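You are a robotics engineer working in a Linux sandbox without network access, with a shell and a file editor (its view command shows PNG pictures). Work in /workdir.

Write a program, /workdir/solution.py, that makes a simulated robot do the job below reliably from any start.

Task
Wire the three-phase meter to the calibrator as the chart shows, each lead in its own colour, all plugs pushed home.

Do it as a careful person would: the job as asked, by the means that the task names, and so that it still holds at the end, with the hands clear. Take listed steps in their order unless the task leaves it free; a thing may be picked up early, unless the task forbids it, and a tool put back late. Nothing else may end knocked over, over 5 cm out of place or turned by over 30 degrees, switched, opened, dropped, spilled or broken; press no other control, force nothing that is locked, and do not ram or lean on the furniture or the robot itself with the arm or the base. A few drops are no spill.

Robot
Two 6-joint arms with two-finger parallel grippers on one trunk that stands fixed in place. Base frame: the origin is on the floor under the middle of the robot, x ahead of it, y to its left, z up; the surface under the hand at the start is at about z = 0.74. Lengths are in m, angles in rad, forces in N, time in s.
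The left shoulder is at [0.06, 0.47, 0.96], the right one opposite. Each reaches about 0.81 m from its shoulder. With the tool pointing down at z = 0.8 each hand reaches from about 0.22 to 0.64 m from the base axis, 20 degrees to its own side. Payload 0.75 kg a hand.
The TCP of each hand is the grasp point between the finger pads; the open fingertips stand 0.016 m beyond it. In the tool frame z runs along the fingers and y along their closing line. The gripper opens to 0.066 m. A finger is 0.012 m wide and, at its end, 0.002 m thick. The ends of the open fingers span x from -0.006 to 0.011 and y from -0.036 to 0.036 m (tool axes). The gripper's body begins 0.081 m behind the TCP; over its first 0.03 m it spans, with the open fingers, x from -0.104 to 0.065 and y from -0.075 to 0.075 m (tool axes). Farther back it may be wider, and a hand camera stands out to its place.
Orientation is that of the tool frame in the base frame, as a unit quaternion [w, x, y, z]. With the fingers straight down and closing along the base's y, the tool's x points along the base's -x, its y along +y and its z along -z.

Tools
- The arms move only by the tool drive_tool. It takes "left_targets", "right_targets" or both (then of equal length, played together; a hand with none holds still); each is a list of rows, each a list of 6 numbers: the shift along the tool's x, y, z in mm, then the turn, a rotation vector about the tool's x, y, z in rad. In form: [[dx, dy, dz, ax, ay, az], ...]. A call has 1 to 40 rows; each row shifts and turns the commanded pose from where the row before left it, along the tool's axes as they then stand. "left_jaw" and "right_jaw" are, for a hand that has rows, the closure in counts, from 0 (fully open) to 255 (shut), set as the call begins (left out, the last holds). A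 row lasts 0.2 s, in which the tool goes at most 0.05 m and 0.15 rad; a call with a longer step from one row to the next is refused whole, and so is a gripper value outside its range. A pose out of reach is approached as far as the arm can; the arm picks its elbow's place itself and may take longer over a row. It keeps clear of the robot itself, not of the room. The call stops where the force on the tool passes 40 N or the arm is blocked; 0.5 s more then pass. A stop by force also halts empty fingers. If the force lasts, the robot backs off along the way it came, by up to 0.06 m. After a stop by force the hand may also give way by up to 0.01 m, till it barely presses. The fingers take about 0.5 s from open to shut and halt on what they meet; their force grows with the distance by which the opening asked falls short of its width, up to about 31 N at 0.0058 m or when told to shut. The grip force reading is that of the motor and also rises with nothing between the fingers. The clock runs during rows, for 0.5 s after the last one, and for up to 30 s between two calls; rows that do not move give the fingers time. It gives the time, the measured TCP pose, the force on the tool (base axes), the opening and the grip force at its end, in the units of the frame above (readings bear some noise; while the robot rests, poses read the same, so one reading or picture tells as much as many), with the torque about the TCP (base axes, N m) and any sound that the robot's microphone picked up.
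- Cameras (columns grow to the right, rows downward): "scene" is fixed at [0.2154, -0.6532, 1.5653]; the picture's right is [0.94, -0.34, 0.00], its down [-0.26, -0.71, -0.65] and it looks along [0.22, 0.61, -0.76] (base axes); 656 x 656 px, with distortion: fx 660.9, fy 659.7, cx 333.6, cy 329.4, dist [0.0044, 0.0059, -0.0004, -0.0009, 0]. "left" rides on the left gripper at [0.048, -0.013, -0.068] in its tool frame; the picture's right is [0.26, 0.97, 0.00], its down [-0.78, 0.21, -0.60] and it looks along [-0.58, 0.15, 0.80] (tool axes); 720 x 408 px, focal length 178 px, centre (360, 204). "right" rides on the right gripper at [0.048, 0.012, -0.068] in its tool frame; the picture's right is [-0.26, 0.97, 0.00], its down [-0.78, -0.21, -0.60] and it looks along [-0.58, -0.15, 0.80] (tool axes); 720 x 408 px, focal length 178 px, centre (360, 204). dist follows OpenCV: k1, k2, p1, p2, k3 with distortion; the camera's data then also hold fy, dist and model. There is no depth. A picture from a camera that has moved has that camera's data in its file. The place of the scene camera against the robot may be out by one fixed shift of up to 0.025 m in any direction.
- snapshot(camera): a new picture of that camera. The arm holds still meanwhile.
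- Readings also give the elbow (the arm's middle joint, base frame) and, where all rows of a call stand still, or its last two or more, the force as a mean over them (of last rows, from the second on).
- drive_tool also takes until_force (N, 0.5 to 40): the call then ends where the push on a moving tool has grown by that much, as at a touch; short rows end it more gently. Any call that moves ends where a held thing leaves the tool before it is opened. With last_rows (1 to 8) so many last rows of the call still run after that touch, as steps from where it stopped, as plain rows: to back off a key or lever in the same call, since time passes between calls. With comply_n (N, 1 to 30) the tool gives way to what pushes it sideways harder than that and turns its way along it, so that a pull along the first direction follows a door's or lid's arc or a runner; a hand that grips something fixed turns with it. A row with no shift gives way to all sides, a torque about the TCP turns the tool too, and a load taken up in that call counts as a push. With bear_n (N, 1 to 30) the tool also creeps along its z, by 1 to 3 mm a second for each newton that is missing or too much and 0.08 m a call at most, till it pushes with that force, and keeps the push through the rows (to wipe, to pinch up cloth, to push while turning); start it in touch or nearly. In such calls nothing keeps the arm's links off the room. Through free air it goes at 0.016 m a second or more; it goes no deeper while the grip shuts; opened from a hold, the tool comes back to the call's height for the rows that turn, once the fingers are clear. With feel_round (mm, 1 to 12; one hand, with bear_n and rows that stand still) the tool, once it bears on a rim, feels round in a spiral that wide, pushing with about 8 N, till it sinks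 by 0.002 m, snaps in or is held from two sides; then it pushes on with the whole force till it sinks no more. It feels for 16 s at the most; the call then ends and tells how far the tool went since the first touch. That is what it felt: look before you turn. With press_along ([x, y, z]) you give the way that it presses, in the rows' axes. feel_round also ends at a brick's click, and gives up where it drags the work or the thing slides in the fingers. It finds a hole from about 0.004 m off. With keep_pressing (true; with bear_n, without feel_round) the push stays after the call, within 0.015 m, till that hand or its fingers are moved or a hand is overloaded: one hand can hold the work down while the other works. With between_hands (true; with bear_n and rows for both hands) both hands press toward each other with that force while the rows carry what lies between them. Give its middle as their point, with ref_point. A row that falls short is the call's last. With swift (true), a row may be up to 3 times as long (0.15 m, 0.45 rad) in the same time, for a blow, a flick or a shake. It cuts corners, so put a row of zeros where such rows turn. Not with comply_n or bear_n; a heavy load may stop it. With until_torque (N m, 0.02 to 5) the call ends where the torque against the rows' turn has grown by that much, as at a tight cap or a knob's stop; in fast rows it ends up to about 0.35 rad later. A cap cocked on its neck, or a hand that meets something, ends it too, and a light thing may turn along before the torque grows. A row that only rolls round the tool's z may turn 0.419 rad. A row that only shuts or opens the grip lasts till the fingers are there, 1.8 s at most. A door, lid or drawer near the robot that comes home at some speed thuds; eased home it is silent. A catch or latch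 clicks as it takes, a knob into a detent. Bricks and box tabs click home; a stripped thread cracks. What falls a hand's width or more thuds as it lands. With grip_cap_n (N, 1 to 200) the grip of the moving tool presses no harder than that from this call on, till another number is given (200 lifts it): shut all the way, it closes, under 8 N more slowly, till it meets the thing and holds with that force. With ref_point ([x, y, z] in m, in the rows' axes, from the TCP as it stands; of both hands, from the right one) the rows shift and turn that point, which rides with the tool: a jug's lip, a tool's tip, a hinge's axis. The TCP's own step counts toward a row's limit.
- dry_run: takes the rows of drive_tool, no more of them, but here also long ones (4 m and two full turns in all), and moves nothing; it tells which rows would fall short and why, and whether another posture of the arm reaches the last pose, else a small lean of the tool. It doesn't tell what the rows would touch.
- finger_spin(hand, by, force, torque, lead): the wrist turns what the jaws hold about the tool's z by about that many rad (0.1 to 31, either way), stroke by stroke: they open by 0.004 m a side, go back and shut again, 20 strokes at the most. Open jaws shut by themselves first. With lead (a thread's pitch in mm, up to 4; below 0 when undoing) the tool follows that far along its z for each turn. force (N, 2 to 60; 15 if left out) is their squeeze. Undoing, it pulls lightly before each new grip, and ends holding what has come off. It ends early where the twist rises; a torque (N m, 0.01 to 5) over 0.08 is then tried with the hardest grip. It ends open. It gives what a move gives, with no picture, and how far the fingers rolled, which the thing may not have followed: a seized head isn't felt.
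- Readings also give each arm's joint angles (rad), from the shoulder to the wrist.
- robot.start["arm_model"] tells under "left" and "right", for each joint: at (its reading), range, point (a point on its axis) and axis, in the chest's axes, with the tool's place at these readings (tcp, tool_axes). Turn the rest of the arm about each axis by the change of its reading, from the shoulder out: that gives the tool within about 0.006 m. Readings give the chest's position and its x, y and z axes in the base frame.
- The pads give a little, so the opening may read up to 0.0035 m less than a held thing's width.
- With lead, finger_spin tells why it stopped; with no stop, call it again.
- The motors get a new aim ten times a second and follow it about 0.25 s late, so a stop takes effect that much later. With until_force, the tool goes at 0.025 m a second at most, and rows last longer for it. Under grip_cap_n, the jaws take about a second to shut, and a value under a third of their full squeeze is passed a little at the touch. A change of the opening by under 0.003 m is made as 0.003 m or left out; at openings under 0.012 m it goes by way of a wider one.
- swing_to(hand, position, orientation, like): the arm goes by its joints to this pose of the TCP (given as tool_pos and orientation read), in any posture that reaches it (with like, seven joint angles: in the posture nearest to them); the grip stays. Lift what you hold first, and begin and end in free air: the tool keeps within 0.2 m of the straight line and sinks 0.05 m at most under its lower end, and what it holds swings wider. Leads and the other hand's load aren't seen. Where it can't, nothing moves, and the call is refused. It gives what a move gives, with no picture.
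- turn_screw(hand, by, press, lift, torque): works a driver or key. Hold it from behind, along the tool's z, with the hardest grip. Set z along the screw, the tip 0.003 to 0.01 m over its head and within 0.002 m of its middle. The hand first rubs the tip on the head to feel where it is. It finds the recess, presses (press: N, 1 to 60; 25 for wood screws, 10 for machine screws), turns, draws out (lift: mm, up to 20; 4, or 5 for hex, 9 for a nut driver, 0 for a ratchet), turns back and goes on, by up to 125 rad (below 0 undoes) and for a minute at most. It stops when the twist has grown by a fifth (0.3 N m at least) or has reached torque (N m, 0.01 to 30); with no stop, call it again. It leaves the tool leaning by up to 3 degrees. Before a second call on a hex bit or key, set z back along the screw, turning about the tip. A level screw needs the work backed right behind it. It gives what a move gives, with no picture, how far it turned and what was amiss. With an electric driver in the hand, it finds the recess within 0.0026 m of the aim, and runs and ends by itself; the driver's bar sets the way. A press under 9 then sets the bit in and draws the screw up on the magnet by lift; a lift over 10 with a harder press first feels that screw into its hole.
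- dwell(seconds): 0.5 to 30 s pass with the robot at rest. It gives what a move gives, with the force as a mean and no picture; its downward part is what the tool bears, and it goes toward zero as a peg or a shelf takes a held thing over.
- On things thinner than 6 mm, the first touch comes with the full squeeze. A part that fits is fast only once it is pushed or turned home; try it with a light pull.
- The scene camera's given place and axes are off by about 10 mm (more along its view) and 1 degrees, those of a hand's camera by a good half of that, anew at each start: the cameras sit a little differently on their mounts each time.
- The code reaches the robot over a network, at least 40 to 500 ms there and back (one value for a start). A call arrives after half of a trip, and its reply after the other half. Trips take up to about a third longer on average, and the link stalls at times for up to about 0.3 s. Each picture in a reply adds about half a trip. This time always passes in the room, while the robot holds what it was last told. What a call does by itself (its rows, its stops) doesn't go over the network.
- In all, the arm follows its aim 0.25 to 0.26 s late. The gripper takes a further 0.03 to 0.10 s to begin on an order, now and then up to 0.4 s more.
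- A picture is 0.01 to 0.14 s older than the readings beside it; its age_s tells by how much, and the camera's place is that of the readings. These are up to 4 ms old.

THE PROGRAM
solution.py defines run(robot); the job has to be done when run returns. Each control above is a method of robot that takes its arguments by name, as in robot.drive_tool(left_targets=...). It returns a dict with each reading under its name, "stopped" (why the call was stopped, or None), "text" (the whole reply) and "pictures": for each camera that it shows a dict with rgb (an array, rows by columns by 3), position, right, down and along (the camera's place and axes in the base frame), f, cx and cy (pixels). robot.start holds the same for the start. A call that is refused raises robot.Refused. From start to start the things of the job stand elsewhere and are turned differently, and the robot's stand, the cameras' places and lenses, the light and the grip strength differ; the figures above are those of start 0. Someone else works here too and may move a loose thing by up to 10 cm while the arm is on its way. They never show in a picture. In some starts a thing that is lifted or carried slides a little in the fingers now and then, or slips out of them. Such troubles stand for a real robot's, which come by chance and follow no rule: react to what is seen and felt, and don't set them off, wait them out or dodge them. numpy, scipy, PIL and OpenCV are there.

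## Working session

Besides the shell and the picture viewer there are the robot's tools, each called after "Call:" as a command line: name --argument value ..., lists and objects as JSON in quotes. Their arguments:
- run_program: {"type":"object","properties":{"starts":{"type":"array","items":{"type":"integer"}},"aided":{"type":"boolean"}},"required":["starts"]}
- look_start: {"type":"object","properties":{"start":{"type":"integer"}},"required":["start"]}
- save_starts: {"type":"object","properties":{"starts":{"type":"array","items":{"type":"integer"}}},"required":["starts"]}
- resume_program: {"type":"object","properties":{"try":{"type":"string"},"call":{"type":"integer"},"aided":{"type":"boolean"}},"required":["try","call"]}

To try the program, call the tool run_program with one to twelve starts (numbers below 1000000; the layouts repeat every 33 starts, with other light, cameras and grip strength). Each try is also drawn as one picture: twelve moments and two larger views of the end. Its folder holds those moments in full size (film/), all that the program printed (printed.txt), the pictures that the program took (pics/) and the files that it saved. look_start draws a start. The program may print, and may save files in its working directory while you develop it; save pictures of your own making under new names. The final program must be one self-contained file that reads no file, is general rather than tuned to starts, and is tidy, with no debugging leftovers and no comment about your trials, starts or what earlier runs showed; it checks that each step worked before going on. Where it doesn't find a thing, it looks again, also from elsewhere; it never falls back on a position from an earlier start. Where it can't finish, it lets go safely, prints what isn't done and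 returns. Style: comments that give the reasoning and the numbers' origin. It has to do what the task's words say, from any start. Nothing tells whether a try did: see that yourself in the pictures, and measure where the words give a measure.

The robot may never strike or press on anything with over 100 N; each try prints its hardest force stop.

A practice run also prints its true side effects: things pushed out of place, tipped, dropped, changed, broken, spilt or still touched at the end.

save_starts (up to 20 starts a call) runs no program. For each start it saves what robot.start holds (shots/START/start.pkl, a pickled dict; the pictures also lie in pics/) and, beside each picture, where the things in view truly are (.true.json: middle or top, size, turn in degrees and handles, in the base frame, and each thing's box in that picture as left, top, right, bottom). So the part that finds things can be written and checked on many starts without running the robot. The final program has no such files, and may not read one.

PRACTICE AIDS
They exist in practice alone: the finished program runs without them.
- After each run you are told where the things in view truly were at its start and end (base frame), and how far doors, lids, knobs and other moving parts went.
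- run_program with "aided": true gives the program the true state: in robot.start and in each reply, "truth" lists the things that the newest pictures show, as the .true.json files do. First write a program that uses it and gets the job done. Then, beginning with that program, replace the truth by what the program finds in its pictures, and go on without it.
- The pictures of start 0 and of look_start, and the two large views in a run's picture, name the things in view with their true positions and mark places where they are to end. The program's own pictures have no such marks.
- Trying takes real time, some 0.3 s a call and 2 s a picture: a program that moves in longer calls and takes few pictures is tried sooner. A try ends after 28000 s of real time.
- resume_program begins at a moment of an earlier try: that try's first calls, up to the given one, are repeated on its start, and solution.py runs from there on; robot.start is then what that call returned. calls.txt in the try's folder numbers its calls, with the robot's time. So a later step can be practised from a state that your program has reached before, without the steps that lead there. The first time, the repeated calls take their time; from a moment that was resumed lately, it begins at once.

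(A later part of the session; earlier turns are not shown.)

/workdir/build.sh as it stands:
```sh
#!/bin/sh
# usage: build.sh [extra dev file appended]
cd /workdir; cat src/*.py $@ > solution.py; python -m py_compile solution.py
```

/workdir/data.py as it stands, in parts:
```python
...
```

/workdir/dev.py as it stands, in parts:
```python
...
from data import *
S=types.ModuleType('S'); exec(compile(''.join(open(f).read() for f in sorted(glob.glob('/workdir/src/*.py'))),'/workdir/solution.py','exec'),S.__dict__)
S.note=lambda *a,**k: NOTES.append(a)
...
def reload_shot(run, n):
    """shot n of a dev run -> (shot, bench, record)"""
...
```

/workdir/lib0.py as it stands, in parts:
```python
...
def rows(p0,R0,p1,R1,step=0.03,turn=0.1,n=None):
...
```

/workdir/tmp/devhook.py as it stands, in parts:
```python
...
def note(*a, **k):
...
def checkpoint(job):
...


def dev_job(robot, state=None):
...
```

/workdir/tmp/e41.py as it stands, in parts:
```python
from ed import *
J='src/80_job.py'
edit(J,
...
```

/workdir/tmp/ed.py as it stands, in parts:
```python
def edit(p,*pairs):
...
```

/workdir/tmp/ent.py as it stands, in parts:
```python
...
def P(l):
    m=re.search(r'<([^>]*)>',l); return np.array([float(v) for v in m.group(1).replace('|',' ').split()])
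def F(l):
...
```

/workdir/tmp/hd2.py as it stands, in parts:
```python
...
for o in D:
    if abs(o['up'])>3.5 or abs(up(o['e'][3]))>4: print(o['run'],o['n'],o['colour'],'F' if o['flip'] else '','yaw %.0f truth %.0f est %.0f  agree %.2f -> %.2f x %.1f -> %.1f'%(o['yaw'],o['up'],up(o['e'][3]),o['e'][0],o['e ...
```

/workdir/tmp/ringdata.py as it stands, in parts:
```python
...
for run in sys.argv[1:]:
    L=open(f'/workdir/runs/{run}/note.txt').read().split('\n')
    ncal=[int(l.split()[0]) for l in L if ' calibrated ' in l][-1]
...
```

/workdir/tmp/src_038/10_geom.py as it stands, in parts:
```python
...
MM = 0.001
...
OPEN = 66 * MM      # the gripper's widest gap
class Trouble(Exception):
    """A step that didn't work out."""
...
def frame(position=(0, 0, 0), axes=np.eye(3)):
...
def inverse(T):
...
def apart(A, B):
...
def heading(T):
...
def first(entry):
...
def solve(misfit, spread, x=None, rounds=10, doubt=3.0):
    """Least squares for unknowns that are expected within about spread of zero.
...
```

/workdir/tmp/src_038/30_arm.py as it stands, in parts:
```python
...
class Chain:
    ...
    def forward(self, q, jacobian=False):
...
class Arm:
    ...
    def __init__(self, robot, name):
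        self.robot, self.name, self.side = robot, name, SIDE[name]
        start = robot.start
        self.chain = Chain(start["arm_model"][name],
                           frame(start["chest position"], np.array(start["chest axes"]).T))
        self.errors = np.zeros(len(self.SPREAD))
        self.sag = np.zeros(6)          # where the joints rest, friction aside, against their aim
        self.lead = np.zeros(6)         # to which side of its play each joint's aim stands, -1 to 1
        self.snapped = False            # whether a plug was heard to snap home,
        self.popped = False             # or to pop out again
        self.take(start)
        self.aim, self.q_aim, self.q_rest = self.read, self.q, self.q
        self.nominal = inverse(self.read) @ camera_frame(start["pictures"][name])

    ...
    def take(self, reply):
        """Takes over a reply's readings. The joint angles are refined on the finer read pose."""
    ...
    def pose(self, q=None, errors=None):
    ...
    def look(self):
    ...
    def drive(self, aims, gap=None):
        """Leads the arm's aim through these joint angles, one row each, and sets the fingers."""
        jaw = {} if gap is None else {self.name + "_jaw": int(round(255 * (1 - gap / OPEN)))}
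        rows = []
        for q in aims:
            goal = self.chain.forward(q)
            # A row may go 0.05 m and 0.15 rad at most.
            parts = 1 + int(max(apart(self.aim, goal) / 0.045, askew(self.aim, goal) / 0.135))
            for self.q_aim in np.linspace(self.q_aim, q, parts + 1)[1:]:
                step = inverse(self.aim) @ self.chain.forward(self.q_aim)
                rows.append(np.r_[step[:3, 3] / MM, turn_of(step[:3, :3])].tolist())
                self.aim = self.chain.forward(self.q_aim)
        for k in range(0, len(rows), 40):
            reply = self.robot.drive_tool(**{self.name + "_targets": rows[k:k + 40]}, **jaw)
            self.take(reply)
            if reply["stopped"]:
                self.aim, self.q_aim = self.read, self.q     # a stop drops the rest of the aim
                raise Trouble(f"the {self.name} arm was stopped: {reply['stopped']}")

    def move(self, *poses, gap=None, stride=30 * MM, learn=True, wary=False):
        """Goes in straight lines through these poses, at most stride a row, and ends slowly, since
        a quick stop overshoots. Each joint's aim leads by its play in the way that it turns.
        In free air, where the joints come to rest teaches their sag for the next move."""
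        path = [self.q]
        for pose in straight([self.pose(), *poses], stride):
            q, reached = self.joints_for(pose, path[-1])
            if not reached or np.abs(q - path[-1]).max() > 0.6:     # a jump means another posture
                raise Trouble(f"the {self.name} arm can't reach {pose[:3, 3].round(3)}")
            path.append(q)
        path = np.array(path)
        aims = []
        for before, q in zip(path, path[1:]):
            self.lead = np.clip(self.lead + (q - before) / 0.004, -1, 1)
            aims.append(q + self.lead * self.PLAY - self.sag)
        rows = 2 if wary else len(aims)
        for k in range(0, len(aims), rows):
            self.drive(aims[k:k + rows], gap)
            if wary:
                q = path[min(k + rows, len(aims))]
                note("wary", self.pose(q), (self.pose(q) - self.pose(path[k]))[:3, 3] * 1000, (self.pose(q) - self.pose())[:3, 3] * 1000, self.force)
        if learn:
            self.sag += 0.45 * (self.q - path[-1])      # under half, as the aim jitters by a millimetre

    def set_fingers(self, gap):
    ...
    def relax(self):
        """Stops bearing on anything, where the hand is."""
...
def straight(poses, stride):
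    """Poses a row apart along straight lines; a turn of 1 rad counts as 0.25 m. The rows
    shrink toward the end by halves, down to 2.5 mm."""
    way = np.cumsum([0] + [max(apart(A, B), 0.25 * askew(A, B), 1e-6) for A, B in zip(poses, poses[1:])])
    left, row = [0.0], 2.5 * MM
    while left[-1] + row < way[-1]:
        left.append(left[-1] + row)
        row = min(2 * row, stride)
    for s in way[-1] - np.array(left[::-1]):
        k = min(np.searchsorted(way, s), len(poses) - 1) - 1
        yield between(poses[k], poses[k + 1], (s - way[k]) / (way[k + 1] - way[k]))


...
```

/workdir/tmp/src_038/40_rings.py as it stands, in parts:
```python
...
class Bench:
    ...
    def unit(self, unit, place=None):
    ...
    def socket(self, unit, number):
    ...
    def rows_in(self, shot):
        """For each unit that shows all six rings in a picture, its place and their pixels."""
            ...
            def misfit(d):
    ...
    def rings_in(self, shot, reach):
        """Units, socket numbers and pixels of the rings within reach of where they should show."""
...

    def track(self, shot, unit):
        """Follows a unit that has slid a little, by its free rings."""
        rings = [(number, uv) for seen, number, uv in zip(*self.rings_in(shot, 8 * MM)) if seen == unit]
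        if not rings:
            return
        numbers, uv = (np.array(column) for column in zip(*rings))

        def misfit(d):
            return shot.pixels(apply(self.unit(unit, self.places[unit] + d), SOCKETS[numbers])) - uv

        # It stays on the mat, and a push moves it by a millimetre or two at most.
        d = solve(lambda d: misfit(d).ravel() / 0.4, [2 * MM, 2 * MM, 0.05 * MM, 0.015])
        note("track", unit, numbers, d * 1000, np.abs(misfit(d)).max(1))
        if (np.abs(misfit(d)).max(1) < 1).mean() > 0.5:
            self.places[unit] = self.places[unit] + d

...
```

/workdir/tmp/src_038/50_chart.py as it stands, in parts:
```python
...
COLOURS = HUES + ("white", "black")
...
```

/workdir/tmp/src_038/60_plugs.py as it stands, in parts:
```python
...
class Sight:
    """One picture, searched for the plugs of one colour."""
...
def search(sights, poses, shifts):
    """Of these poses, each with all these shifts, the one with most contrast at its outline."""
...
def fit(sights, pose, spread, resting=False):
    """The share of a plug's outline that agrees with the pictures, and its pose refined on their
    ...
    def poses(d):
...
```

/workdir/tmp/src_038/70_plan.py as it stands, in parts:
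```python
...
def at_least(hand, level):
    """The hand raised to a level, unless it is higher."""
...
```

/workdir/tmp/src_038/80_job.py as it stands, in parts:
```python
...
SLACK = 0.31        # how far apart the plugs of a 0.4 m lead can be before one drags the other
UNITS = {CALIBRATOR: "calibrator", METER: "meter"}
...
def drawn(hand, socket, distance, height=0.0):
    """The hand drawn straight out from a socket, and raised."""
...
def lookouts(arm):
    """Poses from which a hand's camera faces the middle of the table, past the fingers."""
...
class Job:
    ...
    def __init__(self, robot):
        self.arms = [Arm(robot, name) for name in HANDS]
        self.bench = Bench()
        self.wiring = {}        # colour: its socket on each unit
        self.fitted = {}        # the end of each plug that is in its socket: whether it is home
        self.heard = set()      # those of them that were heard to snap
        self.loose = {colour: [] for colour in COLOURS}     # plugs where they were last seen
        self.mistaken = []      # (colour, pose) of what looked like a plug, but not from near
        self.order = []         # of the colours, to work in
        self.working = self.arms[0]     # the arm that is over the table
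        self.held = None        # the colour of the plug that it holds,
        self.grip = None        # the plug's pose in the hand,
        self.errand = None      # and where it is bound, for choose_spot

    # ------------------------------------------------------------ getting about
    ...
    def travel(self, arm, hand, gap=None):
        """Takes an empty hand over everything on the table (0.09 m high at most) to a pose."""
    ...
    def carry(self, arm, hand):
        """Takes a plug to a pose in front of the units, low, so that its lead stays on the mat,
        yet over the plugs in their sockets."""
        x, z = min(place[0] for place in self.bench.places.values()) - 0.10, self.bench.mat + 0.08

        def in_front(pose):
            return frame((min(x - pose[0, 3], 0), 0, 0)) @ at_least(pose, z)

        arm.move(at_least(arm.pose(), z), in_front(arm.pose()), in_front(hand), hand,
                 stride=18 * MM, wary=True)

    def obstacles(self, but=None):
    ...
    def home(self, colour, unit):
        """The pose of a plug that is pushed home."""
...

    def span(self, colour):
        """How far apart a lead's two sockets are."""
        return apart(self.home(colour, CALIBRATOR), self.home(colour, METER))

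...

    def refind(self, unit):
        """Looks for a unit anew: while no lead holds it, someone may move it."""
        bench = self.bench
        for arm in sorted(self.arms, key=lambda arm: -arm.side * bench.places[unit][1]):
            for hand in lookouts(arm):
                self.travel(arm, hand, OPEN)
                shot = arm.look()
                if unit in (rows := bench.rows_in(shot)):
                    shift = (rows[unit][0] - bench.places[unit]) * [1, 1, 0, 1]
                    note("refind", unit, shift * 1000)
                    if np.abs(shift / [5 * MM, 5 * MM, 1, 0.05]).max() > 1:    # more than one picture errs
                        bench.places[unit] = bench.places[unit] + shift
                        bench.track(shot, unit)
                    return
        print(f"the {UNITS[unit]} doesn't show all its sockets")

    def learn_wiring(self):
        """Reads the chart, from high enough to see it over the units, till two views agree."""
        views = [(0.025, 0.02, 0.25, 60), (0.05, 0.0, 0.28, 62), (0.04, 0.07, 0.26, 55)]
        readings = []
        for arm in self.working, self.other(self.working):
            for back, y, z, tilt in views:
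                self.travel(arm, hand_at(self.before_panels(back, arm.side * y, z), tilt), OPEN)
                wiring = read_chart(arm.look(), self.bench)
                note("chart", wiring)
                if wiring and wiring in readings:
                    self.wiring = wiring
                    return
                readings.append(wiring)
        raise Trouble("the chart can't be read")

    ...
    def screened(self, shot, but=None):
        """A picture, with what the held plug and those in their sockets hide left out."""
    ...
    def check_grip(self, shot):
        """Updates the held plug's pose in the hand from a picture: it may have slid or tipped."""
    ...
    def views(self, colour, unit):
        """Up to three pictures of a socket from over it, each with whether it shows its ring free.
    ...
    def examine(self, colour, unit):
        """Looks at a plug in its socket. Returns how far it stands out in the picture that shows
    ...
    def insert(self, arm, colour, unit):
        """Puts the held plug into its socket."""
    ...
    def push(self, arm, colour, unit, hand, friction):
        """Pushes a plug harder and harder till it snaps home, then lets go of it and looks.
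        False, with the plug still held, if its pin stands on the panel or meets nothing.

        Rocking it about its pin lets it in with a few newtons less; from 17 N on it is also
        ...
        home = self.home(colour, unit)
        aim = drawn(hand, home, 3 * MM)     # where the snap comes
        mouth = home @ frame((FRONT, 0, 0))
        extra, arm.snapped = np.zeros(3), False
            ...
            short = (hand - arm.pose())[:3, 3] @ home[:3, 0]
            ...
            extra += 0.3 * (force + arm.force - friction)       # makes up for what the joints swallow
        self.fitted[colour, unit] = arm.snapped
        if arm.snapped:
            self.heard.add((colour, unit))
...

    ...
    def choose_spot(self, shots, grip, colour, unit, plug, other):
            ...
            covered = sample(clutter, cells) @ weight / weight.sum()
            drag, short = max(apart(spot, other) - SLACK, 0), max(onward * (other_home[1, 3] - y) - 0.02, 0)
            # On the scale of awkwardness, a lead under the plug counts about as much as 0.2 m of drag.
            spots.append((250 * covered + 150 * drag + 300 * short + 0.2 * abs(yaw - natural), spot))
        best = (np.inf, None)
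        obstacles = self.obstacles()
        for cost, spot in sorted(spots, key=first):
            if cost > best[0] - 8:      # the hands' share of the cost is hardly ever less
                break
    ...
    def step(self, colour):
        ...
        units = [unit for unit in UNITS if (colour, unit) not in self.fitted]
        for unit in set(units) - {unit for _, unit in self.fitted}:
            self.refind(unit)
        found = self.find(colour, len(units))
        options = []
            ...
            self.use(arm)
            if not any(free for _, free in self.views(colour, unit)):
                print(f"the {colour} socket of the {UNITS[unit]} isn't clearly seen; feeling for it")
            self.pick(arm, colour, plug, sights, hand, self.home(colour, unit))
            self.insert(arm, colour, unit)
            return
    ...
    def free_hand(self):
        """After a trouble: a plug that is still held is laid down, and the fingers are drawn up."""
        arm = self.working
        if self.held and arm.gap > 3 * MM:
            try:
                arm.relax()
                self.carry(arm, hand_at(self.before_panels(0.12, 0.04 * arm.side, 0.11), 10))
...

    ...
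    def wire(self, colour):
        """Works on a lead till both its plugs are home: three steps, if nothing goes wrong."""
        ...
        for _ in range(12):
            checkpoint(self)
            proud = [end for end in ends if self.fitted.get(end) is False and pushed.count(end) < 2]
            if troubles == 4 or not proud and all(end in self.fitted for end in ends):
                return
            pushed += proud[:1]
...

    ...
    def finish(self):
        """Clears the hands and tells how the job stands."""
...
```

```bash
cd /workdir && cat > tmp/o3.py <<'EOF'
import sys,re; sys.path.insert(0,'/workdir')
from dev import *
np.set_printoptions(precision=2,suppress=True,linewidth=200)
def P(l):
    m=re.search(r'<([^>]*)>',l); return np.array([float(v) for v in m.group(1).replace('|',' ').split()])
out=[]
for run in sys.argv[1:]:
    L=open(f'/workdir/runs/{run}/note.txt').read().split('\n')
    res={'left':[], 'right':[]}
    for i,l in enumerate(L):
        w=l.split()
        if w[2:4]==['in','hand'] and w[4]!='2':
            n=int(w[0]); s,B,d=reload_shot(run,n)
            sights=[Sight(s,B,d['held'])]; ex=s.hand@d['grip']
            ex=ex@frame([P(l)[0]*MM,0,0])
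            a0,p0=fit(sights,ex,[1.5*MM,0.2*MM,0.05*MM,0.01,0.002,0.005])
            a1,p1=fit(sights,ex,[1.5*MM,1.0*MM,0.05*MM,0.01,0.002,0.005])
            a2,p2=fit(sights,ex,[1.5*MM,1.0*MM,0.05*MM,0.01,0.002,0.03])
            D=inverse(ex)@p1; D2=inverse(ex)@p2
            nxt=[x for x in L[i+1:i+8] if ' enter ' in x or ' push ' in x][:4]
            res[d['hand']].append((D[1,3]/MM,a0,a1,D2[1,3]/MM,np.degrees(heading(D2)),a2))
    for h,r in res.items():
        if r:
            r=np.array(r); print(run,h,len(r),'y',r[:,0],'agree %.2f -> %.2f'%(r[:,1].mean(),r[:,2].mean()),'| with yaw y %.2f yaw %.2f+-%.2f agree %.2f'%(r[:,3].mean(),r[:,4].mean(),r[:,4].std(),r[:,5].mean()))
EOF
OMP_NUM_THREADS=1 python tmp/o3.py 038_start1234 033_start10 033_start108 033_start15 033_start34 029_start73 029_start215 029_start467 029_start1005 029_start2022 029_start38 029_start14 029_start331
```

```text
038_start1234 left 2 y [-0.22 -0.11] agree 0.69 -> 0.71 | with yaw y -0.35 yaw -1.06+-0.03 agree 0.66
038_start1234 right 2 y [-0.16  0.01] agree 0.69 -> 0.69 | with yaw y -0.53 yaw -0.76+-1.63 agree 0.76
033_start10 left 6 y [-0.05  0.14  0.1   0.17  0.13  0.1 ] agree 0.88 -> 0.89 | with yaw y 0.17 yaw 0.37+-0.50 agree 0.88
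033_start10 right 9 y [ 0.43  0.26 -0.08  0.73 -0.51 -0.07 -0.27  0.03 -0.22] agree 0.78 -> 0.79 | with yaw y -0.17 yaw -0.68+-1.50 agree 0.84
033_start108 left 8 y [ 0.17 -0.07  0.14  0.13  0.35  0.33  0.22  0.28] agree 0.89 -> 0.88 | with yaw y 0.11 yaw -0.32+-0.57 agree 0.86
033_start108 right 9 y [ 0.26  0.4   0.19 -0.28  0.53  0.29  0.63  0.25  0.44] agree 0.79 -> 0.80 | with yaw y 0.34 yaw 0.15+-0.58 agree 0.80
033_start15 left 6 y [-0.29 -0.33 -0.3   0.01 -0.04 -0.13] agree 0.84 -> 0.83 | with yaw y -0.19 yaw -0.10+-0.67 agree 0.83
033_start15 right 9 y [ 0.74  0.21 -0.24 -0.16 -0.2   0.13  0.17  0.39  0.08] agree 0.78 -> 0.77 | with yaw y 0.01 yaw -0.31+-0.99 agree 0.76
033_start34 left 8 y [ 0.21 -0.24 -0.34 -0.31 -0.18 -0.29 -0.06  0.23] agree 0.73 -> 0.75 | with yaw y -0.04 yaw 0.38+-0.43 agree 0.75
033_start34 right 8 y [ 0.08 -0.14 -0.05  0.03  0.2  -0.04 -0.    0.25] agree 0.75 -> 0.75 | with yaw y 0.01 yaw -0.18+-1.00 agree 0.79
029_start73 left 7 y [ 0.07  0.06 -0.25 -0.15 -0.07  0.01 -0.13] agree 0.74 -> 0.72 | with yaw y -0.22 yaw -0.66+-0.56 agree 0.72
029_start73 right 9 y [ 0.07 -0.08 -0.19 -0.59  0.37  0.12  0.04  0.02 -0.2 ] agree 0.86 -> 0.86 | with yaw y -0.17 yaw -0.33+-1.20 agree 0.87
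029_start215 left 6 y [-0.39 -0.49 -0.11 -0.03 -0.05 -0.15] agree 0.84 -> 0.85 | with yaw y -0.23 yaw -0.10+-0.47 agree 0.86
029_start215 right 9 y [ 0.5   0.73  0.21  0.8   0.73 -0.3   0.11  0.15  0.38] agree 0.84 -> 0.85 | with yaw y 0.35 yaw 0.00+-0.96 agree 0.87
029_start467 left 8 y [-0.43 -0.03 -0.26  0.03 -0.17 -0.05 -0.24 -0.13] agree 0.87 -> 0.88 | with yaw y -0.21 yaw -0.22+-0.38 agree 0.88
029_start467 right 8 y [ 0.05 -0.    0.06  0.13 -0.17 -0.   -0.43 -0.12] agree 0.80 -> 0.80 | with yaw y -0.16 yaw -0.22+-1.22 agree 0.79
029_start1005 left 6 y [0.02 0.09 0.19 0.39 0.14 0.44] agree 0.84 -> 0.85 | with yaw y 0.10 yaw -0.41+-0.35 agree 0.80
029_start1005 right 9 y [ 0.29  0.21  0.08 -0.28 -0.55  0.04  0.11  0.31  0.45] agree 0.76 -> 0.78 | with yaw y -0.08 yaw -0.45+-1.25 agree 0.81
029_start2022 left 8 y [ 0.4   0.2  -0.09  0.3   0.15  0.21  0.22 -0.03] agree 0.93 -> 0.92 | with yaw y 0.04 yaw -0.53+-0.67 agree 0.93
029_start2022 right 8 y [ 0.16  0.13 -0.1   0.15  0.34  0.06  0.29  0.45] agree 0.80 -> 0.78 | with yaw y 0.24 yaw 0.07+-0.76 agree 0.79
029_start38 left 8 y [-0.1   0.04  0.04  0.32 -0.14  0.04  0.26 -0.04] agree 0.85 -> 0.85 | with yaw y 0.07 yaw 0.05+-0.44 agree 0.85
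029_start38 right 8 y [ 0.19 -0.05  0.04  0.03  0.21  0.07  0.13  0.04] agree 0.78 -> 0.78 | with yaw y -0.13 yaw -0.83+-0.83 agree 0.80
029_start14 left 7 y [ 0.75  0.24 -0.03  0.03 -0.04  0.44  0.12] agree 0.79 -> 0.78 | with yaw y -0.00 yaw -0.71+-0.67 agree 0.79
029_start14 right 9 y [-0.3  -0.44  0.09 -0.09  0.32 -0.07 -0.18 -0.11 -0.08] agree 0.87 -> 0.85 | with yaw y -0.17 yaw -0.29+-0.79 agree 0.85
029_start331 left 8 y [ 0.53 -0.19 -0.13  0.11 -0.38 -0.04 -0.34 -0.39] agree 0.81 -> 0.82 | with yaw y -0.17 yaw -0.29+-0.68 agree 0.83
029_start331 right 8 y [ 0.09  0.06 -0.21  0.19  0.16 -0.18  0.42  0.19] agree 0.75 -> 0.75 | with yaw y -0.18 yaw -0.81+-1.05 agree 0.80
```

```bash
cd /workdir/tmp && cat ed.py && cat > e40.py <<'EOF'
from ed import *
edit('src/30_arm.py',
('''        self.popped = False             # or to pop out again
''','''        self.popped = False             # or to pop out again
        self.stops = 0                  # how often a motion was cut short
'''),
('''                self.aim, self.q_aim = self.read, self.q     # a stop drops the rest of the aim
''','''                self.aim, self.q_aim = self.read, self.q     # a stop drops the rest of the aim
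                self.stops += 1
'''),
('''    def move(self, *poses, gap=None, stride=30 * MM, learn=True, wary=False):
        """Goes in straight lines through these poses, at most stride a row, and ends slowly, since
        a quick stop overshoots. Each joint's aim leads by its play in the way that it turns.
        In free air, where the joints come to rest teaches their sag for the next move."""
''','''    def plan(self, poses, stride):
        """Joint angles along straight lines through these poses, at most stride a row, and the aims
        that lead to them: each joint's aim leads by its play in the way that it turns."""
'''),
('''        path = np.array(path)
        aims = []
''','''        aims = []
'''),
('''        rows = 2 if wary else len(aims)
        for k in range(0, len(aims), rows):
            self.drive(aims[k:k + rows], gap)
            if wary:
                q = path[min(k + rows, len(aims))]
                note("wary", self.pose(q), (self.pose(q) - self.pose(path[k]))[:3, 3] * 1000, (self.pose(q) - self.pose())[:3, 3] * 1000, self.force)
        if learn:
            self.sag += 0.45 * (self.q - path[-1])      # under half, as the aim jitters by a millimetre
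''','''        return path[1:], aims

    def move(self, *poses, gap=None, stride=30 * MM, learn=True):
        """Goes through these poses. In free air, where the joints come to rest teaches their sag
        for the next move; it counts by under half, as the aim jitters by a millimetre."""
        path, aims = self.plan(poses, stride)
        self.drive(aims, gap)
        if learn:
            self.sag += 0.45 * (self.q - path[-1])

    def tow(self, *poses, stride):
        """Goes through these poses two rows at a time, and tells whether it got through. If the
        hand is held back, it returns along its way till what it pulls is slack again."""
        path, aims = self.plan(poses, stride)
        for k in range(0, len(aims), 2):
            self.drive(aims[k:k + 2])
            # A free hand keeps within 6 mm of its way, and each newton holds it back by 1 to 5 mm.
            note("tow", apart(self.pose(path[k:k + 2][-1]), self.pose()) * 1000, self.force)
            if apart(self.pose(path[k:k + 2][-1]), self.pose()) > 12 * MM:
                self.drive(aims[max(k - 3, 0):k + 1][::-1])
                return False
        return True
'''),
('''    """Poses a row apart along straight lines; a turn of 1 rad counts as 0.25 m. The rows
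    shrink toward the end by halves, down to 2.5 mm."""''','''    """Poses a row apart along straight lines; a turn of 1 rad counts as 0.25 m. Since a quick
    stop overshoots, the rows shrink toward the end by halves, down to 2.5 mm."""'''))

edit('src/40_rings.py',
('''    def track(self, shot, unit):
        """Follows a unit that has slid a little, by its free rings."""
        rings = [(number, uv) for seen, number, uv in zip(*self.rings_in(shot, 8 * MM)) if seen == unit]
''','''    def track(self, shot, unit, dragged=False):
        """Follows a unit over the mat by its free rings. A push slides it by a millimetre or two;
        if it was dragged, its rings are sought up to nearly half way to their neighbours."""
        reach, slide, doubt = (14 * MM, 10 * MM, 30) if dragged else (8 * MM, 2 * MM, 3)
        rings = [(number, uv) for seen, number, uv in zip(*self.rings_in(shot, reach)) if seen == unit]
'''),
('''        # It stays on the mat, and a push moves it by a millimetre or two at most.
        d = solve(lambda d: misfit(d).ravel() / 0.4, [2 * MM, 2 * MM, 0.05 * MM, 0.015])
''','''        d = solve(lambda d: misfit(d).ravel() / 0.4, [slide, slide, 0.05 * MM, slide / 0.13], doubt=doubt)
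'''))

edit('src/80_job.py',
('''        arm.move(at_least(arm.pose(), z), in_front(arm.pose()), in_front(hand), hand,
                 stride=18 * MM, wary=True)
''','''        way = at_least(arm.pose(), z), in_front(arm.pose()), in_front(hand), hand
        if not any((self.held, unit) in self.fitted for unit in UNITS):
            arm.move(*way, stride=18 * MM)
        elif not arm.tow(*way, stride=18 * MM):     # a lead that is plugged in can drag its unit
            self.errand = None
            raise Trouble(f"the {self.held} lead is caught")
'''),
('''        """Looks for a unit anew: while no lead holds it, someone may move it."""
        bench = self.bench
        for arm in sorted(self.arms, key=lambda arm: -arm.side * bench.places[unit][1]):
''','''        """Looks for a unit anew: someone may move it while it is bare, and later a lead may drag it."""
        bench = self.bench
        arms = sorted(self.arms, key=lambda arm: -arm.side * bench.places[unit][1])
        if any((colour, unit) in self.fitted for colour in COLOURS):
            for hand in lookouts(arms[0])[:3]:      # each fit may bring more rings within reach
                self.travel(arms[0], hand, OPEN)
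                bench.track(self.screened(arms[0].look()), unit, dragged=True)
            return
        for arm in arms:
'''),
('''        aim = drawn(hand, home, 3 * MM)     # where the snap comes
        mouth''','''        mouth'''),
('''        False, with the plug still held, if its pin stands on the panel or meets nothing.
''','''        False, with the plug still held, if its pin doesn't get well into the socket.
'''),
('''                break
            turns =''','''                break
            # The snap comes 3 mm before home. Aimed farther ahead than that, the arm, which is
            # stiffest along its own length, would bear sideways and cock the plug.
            aim = drawn(hand, home, max(short - 3 * MM, 3 * MM))
            turns ='''),
('''        self.fitted[colour, unit] = arm.snapped
''','''        if not arm.snapped and arm.gap > 3 * MM:        # with under half of its pin in, it would fall
            arm.relax()
            self.check_grip(arm.look())
            note("no snap", inverse(home) @ arm.pose() @ self.grip)
            if (inverse(home) @ arm.pose() @ self.grip)[0, 3] < -8 * MM:
                return False
        self.fitted[colour, unit] = arm.snapped
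'''),
('''            drag, short = max(apart(spot, other) - SLACK, 0), max(onward * (other_home[1, 3] - y) - 0.02, 0)
            # On the scale of awkwardness, a lead under the plug counts about as much as 0.2 m of drag.
            spots.append((250 * covered + 150 * drag + 300 * short + 0.2 * abs(yaw - natural), spot))
''','''            drag, short = max(apart(spot, other) - SLACK, 0), max(onward * (other_home[1, 3] - y) - 0.02, 0)
            # Right behind the lead's other socket, the lead would hang down between the fingers.
            beneath = max(0.03 - abs(other_home[1, 3] - y), 0)
            # On the scale of awkwardness, a lead under the plug counts about as much as 0.2 m of drag.
            cost = 250 * covered + 150 * drag + 300 * short + 1500 * beneath + 0.2 * abs(yaw - natural)
            spots.append((cost, spot))
'''),
('''            if not any(free for _, free in self.views(colour, unit)):
                print(f"the {colour} socket of the {UNITS[unit]} isn't clearly seen; feeling for it")
''','''            if not any(free for _, free in self.views(colour, unit)):
                self.refind(unit)
                raise Trouble(f"the {colour} socket of the {UNITS[unit]} isn't seen to be free")
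'''),
('''        """After a trouble: a plug that is still held is laid down, and the fingers are drawn up."""
        arm = self.working
        if self.held and arm.gap > 3 * MM:
''','''        """After a trouble: a plug that is still held is laid down, and the fingers are drawn up.
        If its lead is caught, it isn't taken to a better place first."""
        arm = self.working
        if self.held and self.errand and arm.gap > 3 * MM:
'''),
('''            checkpoint(self)
''','''            checkpoint(self)
            if sum(arm.stops for arm in self.arms) > 5:     # going on would only do harm
                raise Trouble("the hands keep meeting things where there should be none")
'''),
('''        self.errand = None      # and where it is bound, for choose_spot
''','''        self.errand = None      # and where it is bound, for choose_spot; None if it can't go on
'''))
EOF
python e40.py && cd .. && grep -n "ring " runs/03[3]*/note.txt runs/029*/note.txt | awk '{print $NF}' | python -c "
import sys,numpy as np
v=np.array([float(x) for x in sys.stdin]); print(np.histogram(v,[0,.01,.3,.5,.6,.7,.74,.78,.82,.86,.9,1]))"
```

```text
def edit(p,*pairs):
    p='/workdir/'+p; s=open(p).read()
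    for a,b in pairs:
        assert s.count(a)==1,(p,a,s.count(a)); s=s.replace(a,b)
    open(p,'w').write(s)
def span(p,a,b,new):
    p='/workdir/'+p; s=open(p).read(); assert s.count(a)==1,(a,s.count(a)); i=s.index(a); j=s.index(b,i+1) if b else len(s)
    open(p,'w').write(s[:i]+new+s[j:])
(array([ 11,  29, 342,  42,   6,   2,   4,  14,  20,  75,  85]), array([0.  , 0.01, 0.3 , 0.5 , 0.6 , 0.7 , 0.74, 0.78, 0.82, 0.86, 0.9 ,
       1.  ]))
```

```bash
cd /workdir/tmp && cat > e41.py <<'EOF'
from ed import *
span('src/80_job.py','    def refind(self, unit):','    def learn_wiring',
'''    def refind(self, unit):
        """Looks for a unit anew, and tells whether it was found."""
        bench = self.bench
        arms = sorted(self.arms, key=lambda arm: -arm.side * bench.places[unit][1])
        if colours := self.plugged(unit):
            for hand in lookouts(arms[0])[:3]:      # each fit may bring more of its rings within reach
                self.travel(arms[0], hand, OPEN)
                bench.track(self.screened(arms[0].look()), unit, dragged=True)
            return any(self.examine(colour, unit) is not None for colour in colours)
        for arm in arms:
            for hand in lookouts(arm):
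                self.travel(arm, hand, OPEN)
                shot = arm.look()
                if unit in (rows := bench.rows_in(shot)):
                    shift = (rows[unit][0] - bench.places[unit]) * [1, 1, 0, 1]
                    note("refind", unit, shift * 1000)
                    if np.abs(shift / [5 * MM, 5 * MM, 1, 0.05]).max() > 1:    # more than one picture errs
                        bench.places[unit] = bench.places[unit] + shift
                        bench.track(shot, unit)
                    return True
        return False

''')
edit('src/80_job.py',
('''    def span(self, colour):''','''    def plugged(self, unit):
        """The colours of the plugs that are in a unit."""
        return [colour for colour, where in self.fitted if where == unit]

    def span(self, colour):'''),
('''        for unit in set(units) - {unit for _, unit in self.fitted}:
            self.refind(unit)
''','''        for unit in UNITS:      # someone may move a bare unit, and a caught lead may have dragged either
            if not self.errand or unit in units and not self.plugged(unit):
                self.refind(unit)
'''),
('''            if not any(free for _, free in self.views(colour, unit)):
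                self.refind(unit)
                raise Trouble(f"the {colour} socket of the {UNITS[unit]} isn't seen to be free")
''','''            if not (any(free for _, free in self.views(colour, unit)) or self.refind(unit)):
                raise Trouble(f"the {UNITS[unit]} isn't to be found")
'''),
('''        if not any((self.held, unit) in self.fitted for unit in UNITS):
''','''        if not any(self.held in self.plugged(unit) for unit in UNITS):
'''))
EOF
python e41.py; cd ..; grep -n -v -E "drive_tool$|snapshot$" runs/035_start1234/calls.txt | head; grep -n snapshot runs/035_start1234/calls.txt | sed -n 45,70p | tr '\n' ';'; ls runs/035_start1234/pics | sed -n 90,140p | tr '\n' ' '; cat pv.py
```

```text
132:132 295.0 s snapshot;134:134 298.3 s snapshot;136:136 305.6 s snapshot;138:138 308.3 s snapshot;141:141 314.9 s snapshot;149:149 332.8 s snapshot;156:156 346.8 s snapshot;158:158 349.9 s snapshot;160:160 354.6 s snapshot;162:162 357.7 s snapshot;164:164 363.6 s snapshot;167:167 369.9 s snapshot;175:175 387.6 s snapshot;190:190 421.0 s snapshot;192:192 424.8 s snapshot;195:195 433.3 s snapshot;197:197 438.1 s snapshot;200:200 444.5 s snapshot;210:210 465.4 s snapshot;212:212 470.0 s snapshot;219:219 488.5 s snapshot;221:221 491.6 s snapshot;223:223 496.6 s snapshot;225:225 499.0 s snapshot;227:227 501.6 s snapshot;230:230 508.2 s snapshot;1021_right.png 1023_right.json 1023_right.png 1025_right.json 1025_right.png 1028_right.json 1028_right.png 1039_right.json 1039_right.png 1041_right.json 1041_right.png 1043_right.json 1043_right.png 1045_right.json 1045_right.png 1047_right.json 1047_right.png 104_right.json 104_right.png 1050_right.json 1050_right.png 1060_left.json 1060_left.png 1062_left.json 1062_left.png 1064_left.json 1064_left.png 1066_left.json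 1066_left.png 1068_left.json 1068_left.png 1070_left.json 1070_left.png 1074_right.json 1074_right.png 1076_right.json 1076_right.png 1078_right.json 1078_right.png 1080_right.json 1080_right.png 1082_right.json 1082_right.png 1085_left.json 1085_left.png 1087_left.json 1087_left.png 1089_left.json 1089_left.png 1091_left.json 1091_left.png import sys,glob,cv2,numpy as np,re,json
# usage: pv.py run from to [cols] | pv.py run n,n,n -> tmp/a.png, upright pictures of a final-build run
run=sys.argv[1]; fs={int(re.match(r'(\d+)_',f.split('/')[-1])[1]):f for f in glob.glob(f'/workdir/runs/{run}/pics/*.png') if 'scene' not in f}
if ',' in sys.argv[2]: ns=[int(n) for n in sys.argv[2].split(',') if n]; cols=2
else: ns=[n for n in sorted(fs) if int(sys.argv[2])<=n<=int(sys.argv[3])]; cols=int(sys.argv[4]) if len(sys.argv)>4 else 3
ims=[]
for n in ns:
    im=cv2.imread(fs[n])[::-1,::-1].copy(); j=json.load(open(fs[n][:-4]+'.json'))
    cv2.putText(im,f"{n} {fs[n].split('_')[-1][:-4]} {j['position']}",(5,20),0,0.7,(255,0,255),2); ims.append(im)
while len(ims)%cols: ims.append(0*ims[0])
im=np.vstack([np.hstack(ims[k:k+cols]) for k in range(0,len(ims),cols)])
if cols>2: im=cv2.resize(im,None,fx=2.2/cols,fy=2.2/cols,interpolation=cv2.INTER_AREA)
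cv2.imwrite('/workdir/tmp/a.png',im)
```

```bash
cd /workdir && ls runs/035_start1234/pics/*.png | sed 's/.*\///' | sort -n | sed -n 40,75p | tr '\n' ' '; rm -f tmp/a.png; python pv.py 035_start1234 150 225 3
```

```text
121_right.png 123_right.png 125_right.png 128_right.png 130_right.png 133_right.png 143_right.png 157_right.png 161_left.png 163_left.png 165_left.png 168_left.png 171_left.png 180_left.png 188_left.png 190_left.png 192_left.png 194_left.png 197_left.png 200_left.png 209_left.png 225_left.png 227_left.png 231_right.png 233_right.png 236_right.png 247_right.png 249_right.png 257_right.png 259_right.png 261_right.png 263_right.png 265_right.png 268_right.png 277_right.png 283_right.png 
```

View /workdir/tmp/a.png

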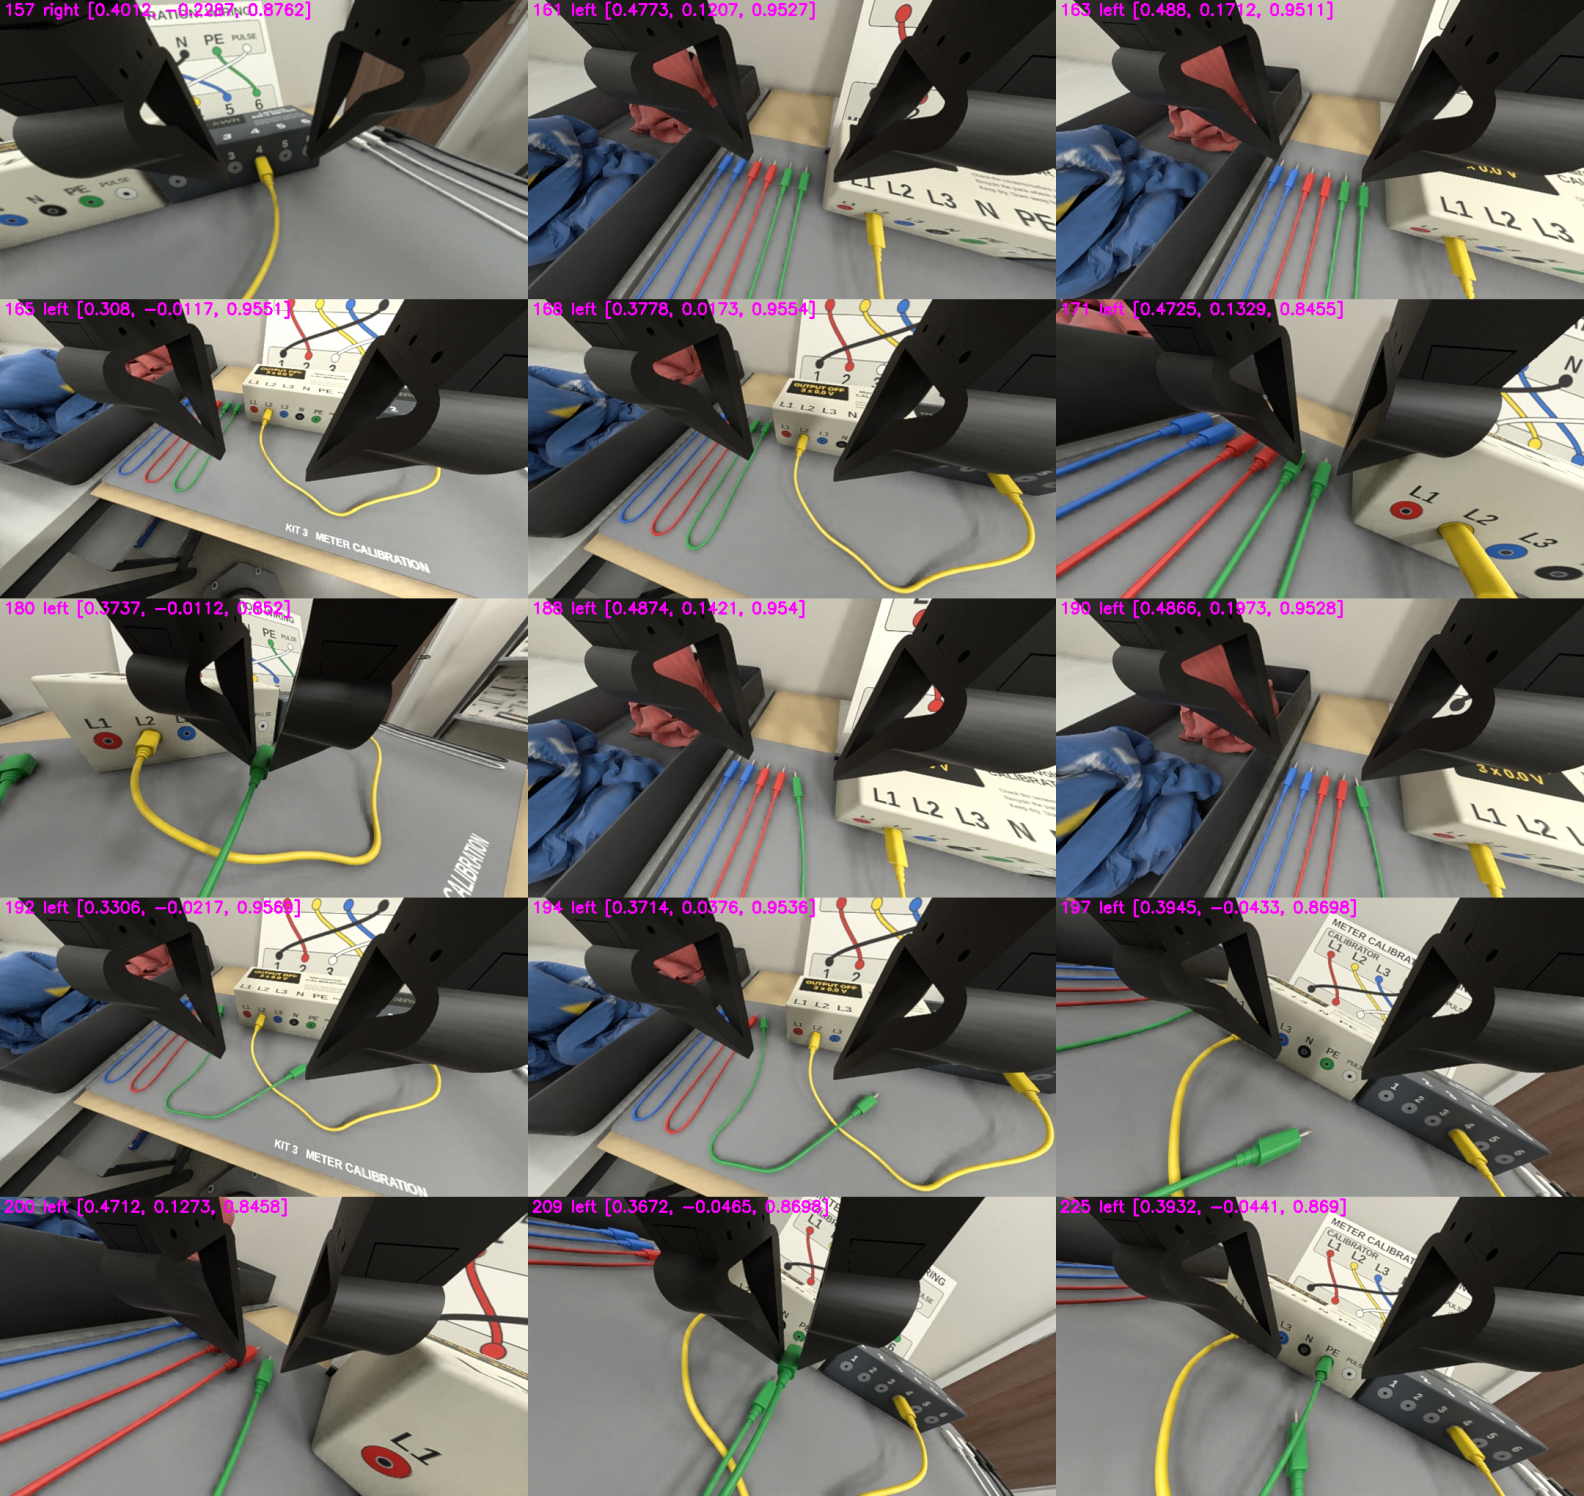

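```bash
cd /workdir && sed -n 186,196p runs/035_start1234/calls.txt && cat > tmp/run8.py <<'EOF'


def adopt(job, robot):
    for a in job.arms:
        a.take(robot.start)
        a.lead[:] = 0
        a.q_aim = a.q - a.sag
        a.aim = a.chain.forward(a.q_aim)


def run(robot):
    job = dev_job(robot, "/workdir/runs/038_start1234/state_0192.pkl")
    adopt(job, robot)
    job.fitted["green", 0] = True
    job.heard.add(("green", 0))
    job.loose["green"] = [frame((0.42, -0.06, 0.751))]
    try:
        job.wire("green")
        job.finish()
    except Exception:
        note(traceback.format_exc())
        print(traceback.format_exc()[-200:])
EOF
./build.sh tmp/devhook.py tmp/run8.py
```

```text
186 414.5 s drive_tool
187 416.1 s drive_tool
188 418.4 s drive_tool
189 420.7 s drive_tool
190 421.0 s snapshot
191 424.4 s drive_tool
192 424.8 s snapshot
193 429.6 s drive_tool
194 432.9 s drive_tool
195 433.3 s snapshot
196 437.7 s drive_tool
```

Call:
resume_program --try "035_start1234" --call 191 --aided true

```text
start 1234: the program ran to its end; ended at 585 s after 81 calls; force stops 0; side effects: none; picture: runs/040_start1234/film.png
truly, at the start (base frame, m): red lead middle [0.434, 0.191, 0.751]; red plug middle [0.559, 0.205, 0.754], turned -90.0 degrees; red plug middle [0.559, 0.177, 0.754], turned -90.0 degrees; yellow lead middle [0.434, -0.375, 0.751]; yellow plug middle [0.559, -0.361, 0.754], turned -90.0 degrees; yellow plug middle [0.559, -0.389, 0.754], turned -90.0 degrees; blue lead middle [0.434, 0.247, 0.751]; blue plug middle [0.559, 0.261, 0.754], turned -90.0 degrees; blue plug middle [0.559, 0.233, 0.754], turned -90.0 degrees; black lead middle [0.434, -0.487, 0.751]; black plug middle [0.559, -0.473, 0.754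], turned -90.0 degrees; black plug middle [0.559, -0.501, 0.754], turned -90.0 degrees; green lead middle [0.434, 0.135, 0.751]; green plug middle [0.559, 0.149, 0.754], turned -90.0 degrees; green plug middle [0.559, 0.121, 0.754], turned -90.0 degrees; white lead middle [0.434, -0.431, 0.751]
truly, at the end (base frame, m): red lead middle [0.434, 0.191, 0.751]; red plug middle [0.56, 0.205, 0.754], turned -90.0 degrees; red plug middle [0.56, 0.177, 0.754], turned -90.0 degrees; yellow lead middle [0.403, -0.114, 0.767]; yellow plug middle [0.497, 0.021, 0.784], turned -85.0 degrees; yellow plug middle [0.512, -0.245, 0.784], turned -89.0 degrees; blue lead middle [0.434, 0.247, 0.751]; blue plug middle [0.56, 0.261, 0.754], turned -90.0 degrees; blue plug middle [0.56, 0.233, 0.754], turned -90.0 degrees; black lead middle [0.434, -0.487, 0.751]; black plug middle [0.56, -0.473, 0.754], turned -90.0 degrees; black plug middle [0.56, -0.501, 0.754], turned -90.0 degrees; green lead middle [0.406, -0.191, 0.768]; green plug middle [0.501, -0.075, 0.784], turned -91.0 degrees; green plug middle [0.513, -0.309, 0.784], turned -89.0 degrees; white lead middle [0.434, -0.431, 0.751]
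the green lead is caught
not done: the red lead's plug isn't home in the calibrator
not done: the red lead's plug isn't home in the meter
not done: the blue lead's plug isn't home in the calibrator
not done: the blue lead's plug isn't home in the meter
not done: the white lead's plug isn't home in the calibrator
not done: the white lead's plug isn't home in the meter
not done: the black lead's plug isn't home in the calibrator
not done: the black lead's plug isn't home in the meter
```

```bash
cd /workdir && cut -c1-200 runs/040_start1234/note.txt | tail -90
```

```text
192 0s checkpoint
195 432s see green 0.8519 <436.2 -66.2 750.6 | -3.4 -0.7 24.5>
197 436s locate 0.865 <436.1 -66.0 751.0 | -0.5 0.7 24.3> 0.8638 <435.7 -65.9 751.4 | -1.4 1.6 24.3>
197 436s found green <436.1 -66.0 751.0 | -0.5 0.7 24.3>
197 436s step green 1 <436.1 -66.0 751.0 | -0.5 0.7 24.3> [0.24] right True
199 441s track 1 [0 1 4 5] [-0.16 -0.13  0.   -0.45] [0.13 0.05 0.09 0.05]
199 441s ring green 1 0.9183
202 447s locate 0.8787 <436.5 -65.8 751.0 | -1.9 0.6 24.4> 0.8586 <436.0 -65.9 751.4 | -5.1 1.7 24.3>
202 447s close green <436.5 -65.8 751.0 | -1.9 0.6 24.4> <0.5 0.0 0.0 | -1.4 0.2 0.1> 0.875
202 447s cost 3.2
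206 455s down [-1.04  1.13 -3.81] [-1.7 -3.2  5.3] tilt/roll [-14.   0.]
207 461s shut 0.0129 <3.5 0.0 16.2 | -0.0 -164.6 -0.0>
209 464s tow 8.766 [ 3.5  0.4 -5.1]
210 466s tow 9.835 [ 17.1  13.9 -11.4]
211 467s tow 12.38 [ 21.2  21.9 -14.1]
212 469s TROUBLE the green lead is caught
216 478s checkpoint
218 481s track 0 [0 2 3] [-13.71 -11.08   0.    71.81] [0.1  0.05 0.08]
220 484s track 0 [0 2 3 5] [ 0.6  -0.22 -0.    2.24] [0.1  0.18 0.1  0.11]
222 488s track 0 [2 3 5] [-0.57 -0.38  0.    2.03] [0.22 0.2  0.15]
224 492s track 0 [0 2] [ 0.12  0.46  0.   -1.84] [0.05 0.02]
224 492s ring yellow 0 0
224 492s examine yellow 0 <0.8 -0.5 0.1 | 25.2 -1.7 0.5> 0.8955 empty False
226 496s track 1 [0 1 2] [-1.82 -4.65  0.   26.33] [0.01 0.01 0.01]
228 500s track 1 [0 1 2 4] [ 0.17  0.12  0.   -2.66] [0.05 0.02 0.04 0.04]
230 504s track 1 [0 1 2] [-0.61 -0.   -0.    3.57] [0.02 0.04 0.04]
232 508s track 1 [2 4] [ 0.03  0.18  0.   -1.74] [0.13 0.13]
232 508s ring yellow 1 0.4493
232 508s examine yellow 1 <-0.9 -0.1 0.2 | 25.7 -0.2 -0.7> 0.7429 empty False
234 512s see green 0.8704 <434.9 -82.0 751.3 | 2.5 0.5 26.7>
236 515s locate 0.4273 <434.8 -82.0 751.3 | 0.1 2.0 26.1> 0.904 <428.4 -78.9 770.2 | 3.2 -11.3 30.4>
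236 515s found green <428.4 -78.9 770.2 | 3.2 -11.3 30.4>
236 515s step green 1 <428.4 -78.9 770.2 | 3.2 -11.3 30.4> [0.24] right True
238 519s track 1 [0 1 4 5] [0.15 0.4  0.01 0.44] [0.26 0.11 0.16 0.14]
238 519s ring green 1 0.9199
241 526s locate 0.3471 <440.7 -74.6 753.8 | 3.4 -11.0 32.0> 0.8866 <428.8 -78.7 769.8 | -0.8 -9.9 30.0>
241 526s close green <428.8 -78.7 769.8 | -0.8 -9.9 30.0> <0.4 -0.1 -0.5 | -3.5 2.3 -0.1> 0.9091
241 526s cost 0.7276
245 533s down [-0.3  -0.13 -0.17] [-2.6 -2.4  1.7] tilt/roll [-22.   0.]
246 535s shut 0.0119 <2.2 0.0 13.7 | -0.0 -167.2 -0.0>
248 538s tow 1.439 [ 2.5  3.5 -0.7]
249 540s tow 2.661 [ 3.1  2.  -1.8]
250 541s tow 2.386 [ 2.8  2.  -0.7]
251 542s tow 2.897 [ 2.4  2.9 -1.1]
252 543s tow 2.36 [ 3.   1.7 -1.9]
253 545s tow 4.049 [ 2.8  1.3 -1.2]
254 546s tow 2.077 [-1.3 -1.5  0. ]
255 547s tow 2.163 [-3.  -0.7  0.5]
256 548s tow 1.762 [-2.2 -1.  -0.3]
257 548s   truth held [ 5.87 -2.59  2.15] -88 92 believed [-88.16   0.07]
257 548s in hand green <2.4 0.1 -0.0 | -0.1 0.0 0.1> 0.6562 0.5738 0.0119
257 548s track 1 [0 1] [-0.18  0.07 -0.   -0.37] [0.01 0.03]
262 557s glide <-20.4 -0.8 0.3 | -0.2 -0.1 0.1> [-2.5 -0.7  1.2] tilt/roll [-12.76   0.14]
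263 559s enter <-10.6 0.0 0.5 | 0.2 0.0 -0.2> [-9.19 -1.38  3.96]
264 563s push 8 <-5.3 0.2 -0.2 | -0.2 0.0 -0.1> [-8.21  0.05  5.94] False
265 566s push 11 <-3.5 0.3 -0.1 | -0.5 0.7 -0.5> [-14.59  -1.38   6.33] False
266 570s push 14 <-1.6 0.1 0.7 | -0.4 0.3 -0.1> [-15.01  -0.77   4.69] False
267 573s TEXT ['heard: snap']
267 573s push 17 <3.3 0.2 2.3 | 0.2 -1.0 -0.3> [-11.92   0.52   0.86] True
272 581s track 1 [0 1 2 4] [ 0.57 -0.15  0.   -1.36] [0.13 0.12 0.14 0.17]
272 581s ring green 1 0.4338
272 581s examine green 1 <0.9 -0.2 0.1 | 22.9 0.1 -0.4> 0.6712 empty False
272 581s judged green 1 True -0.0009283
272 581s checkpoint
```

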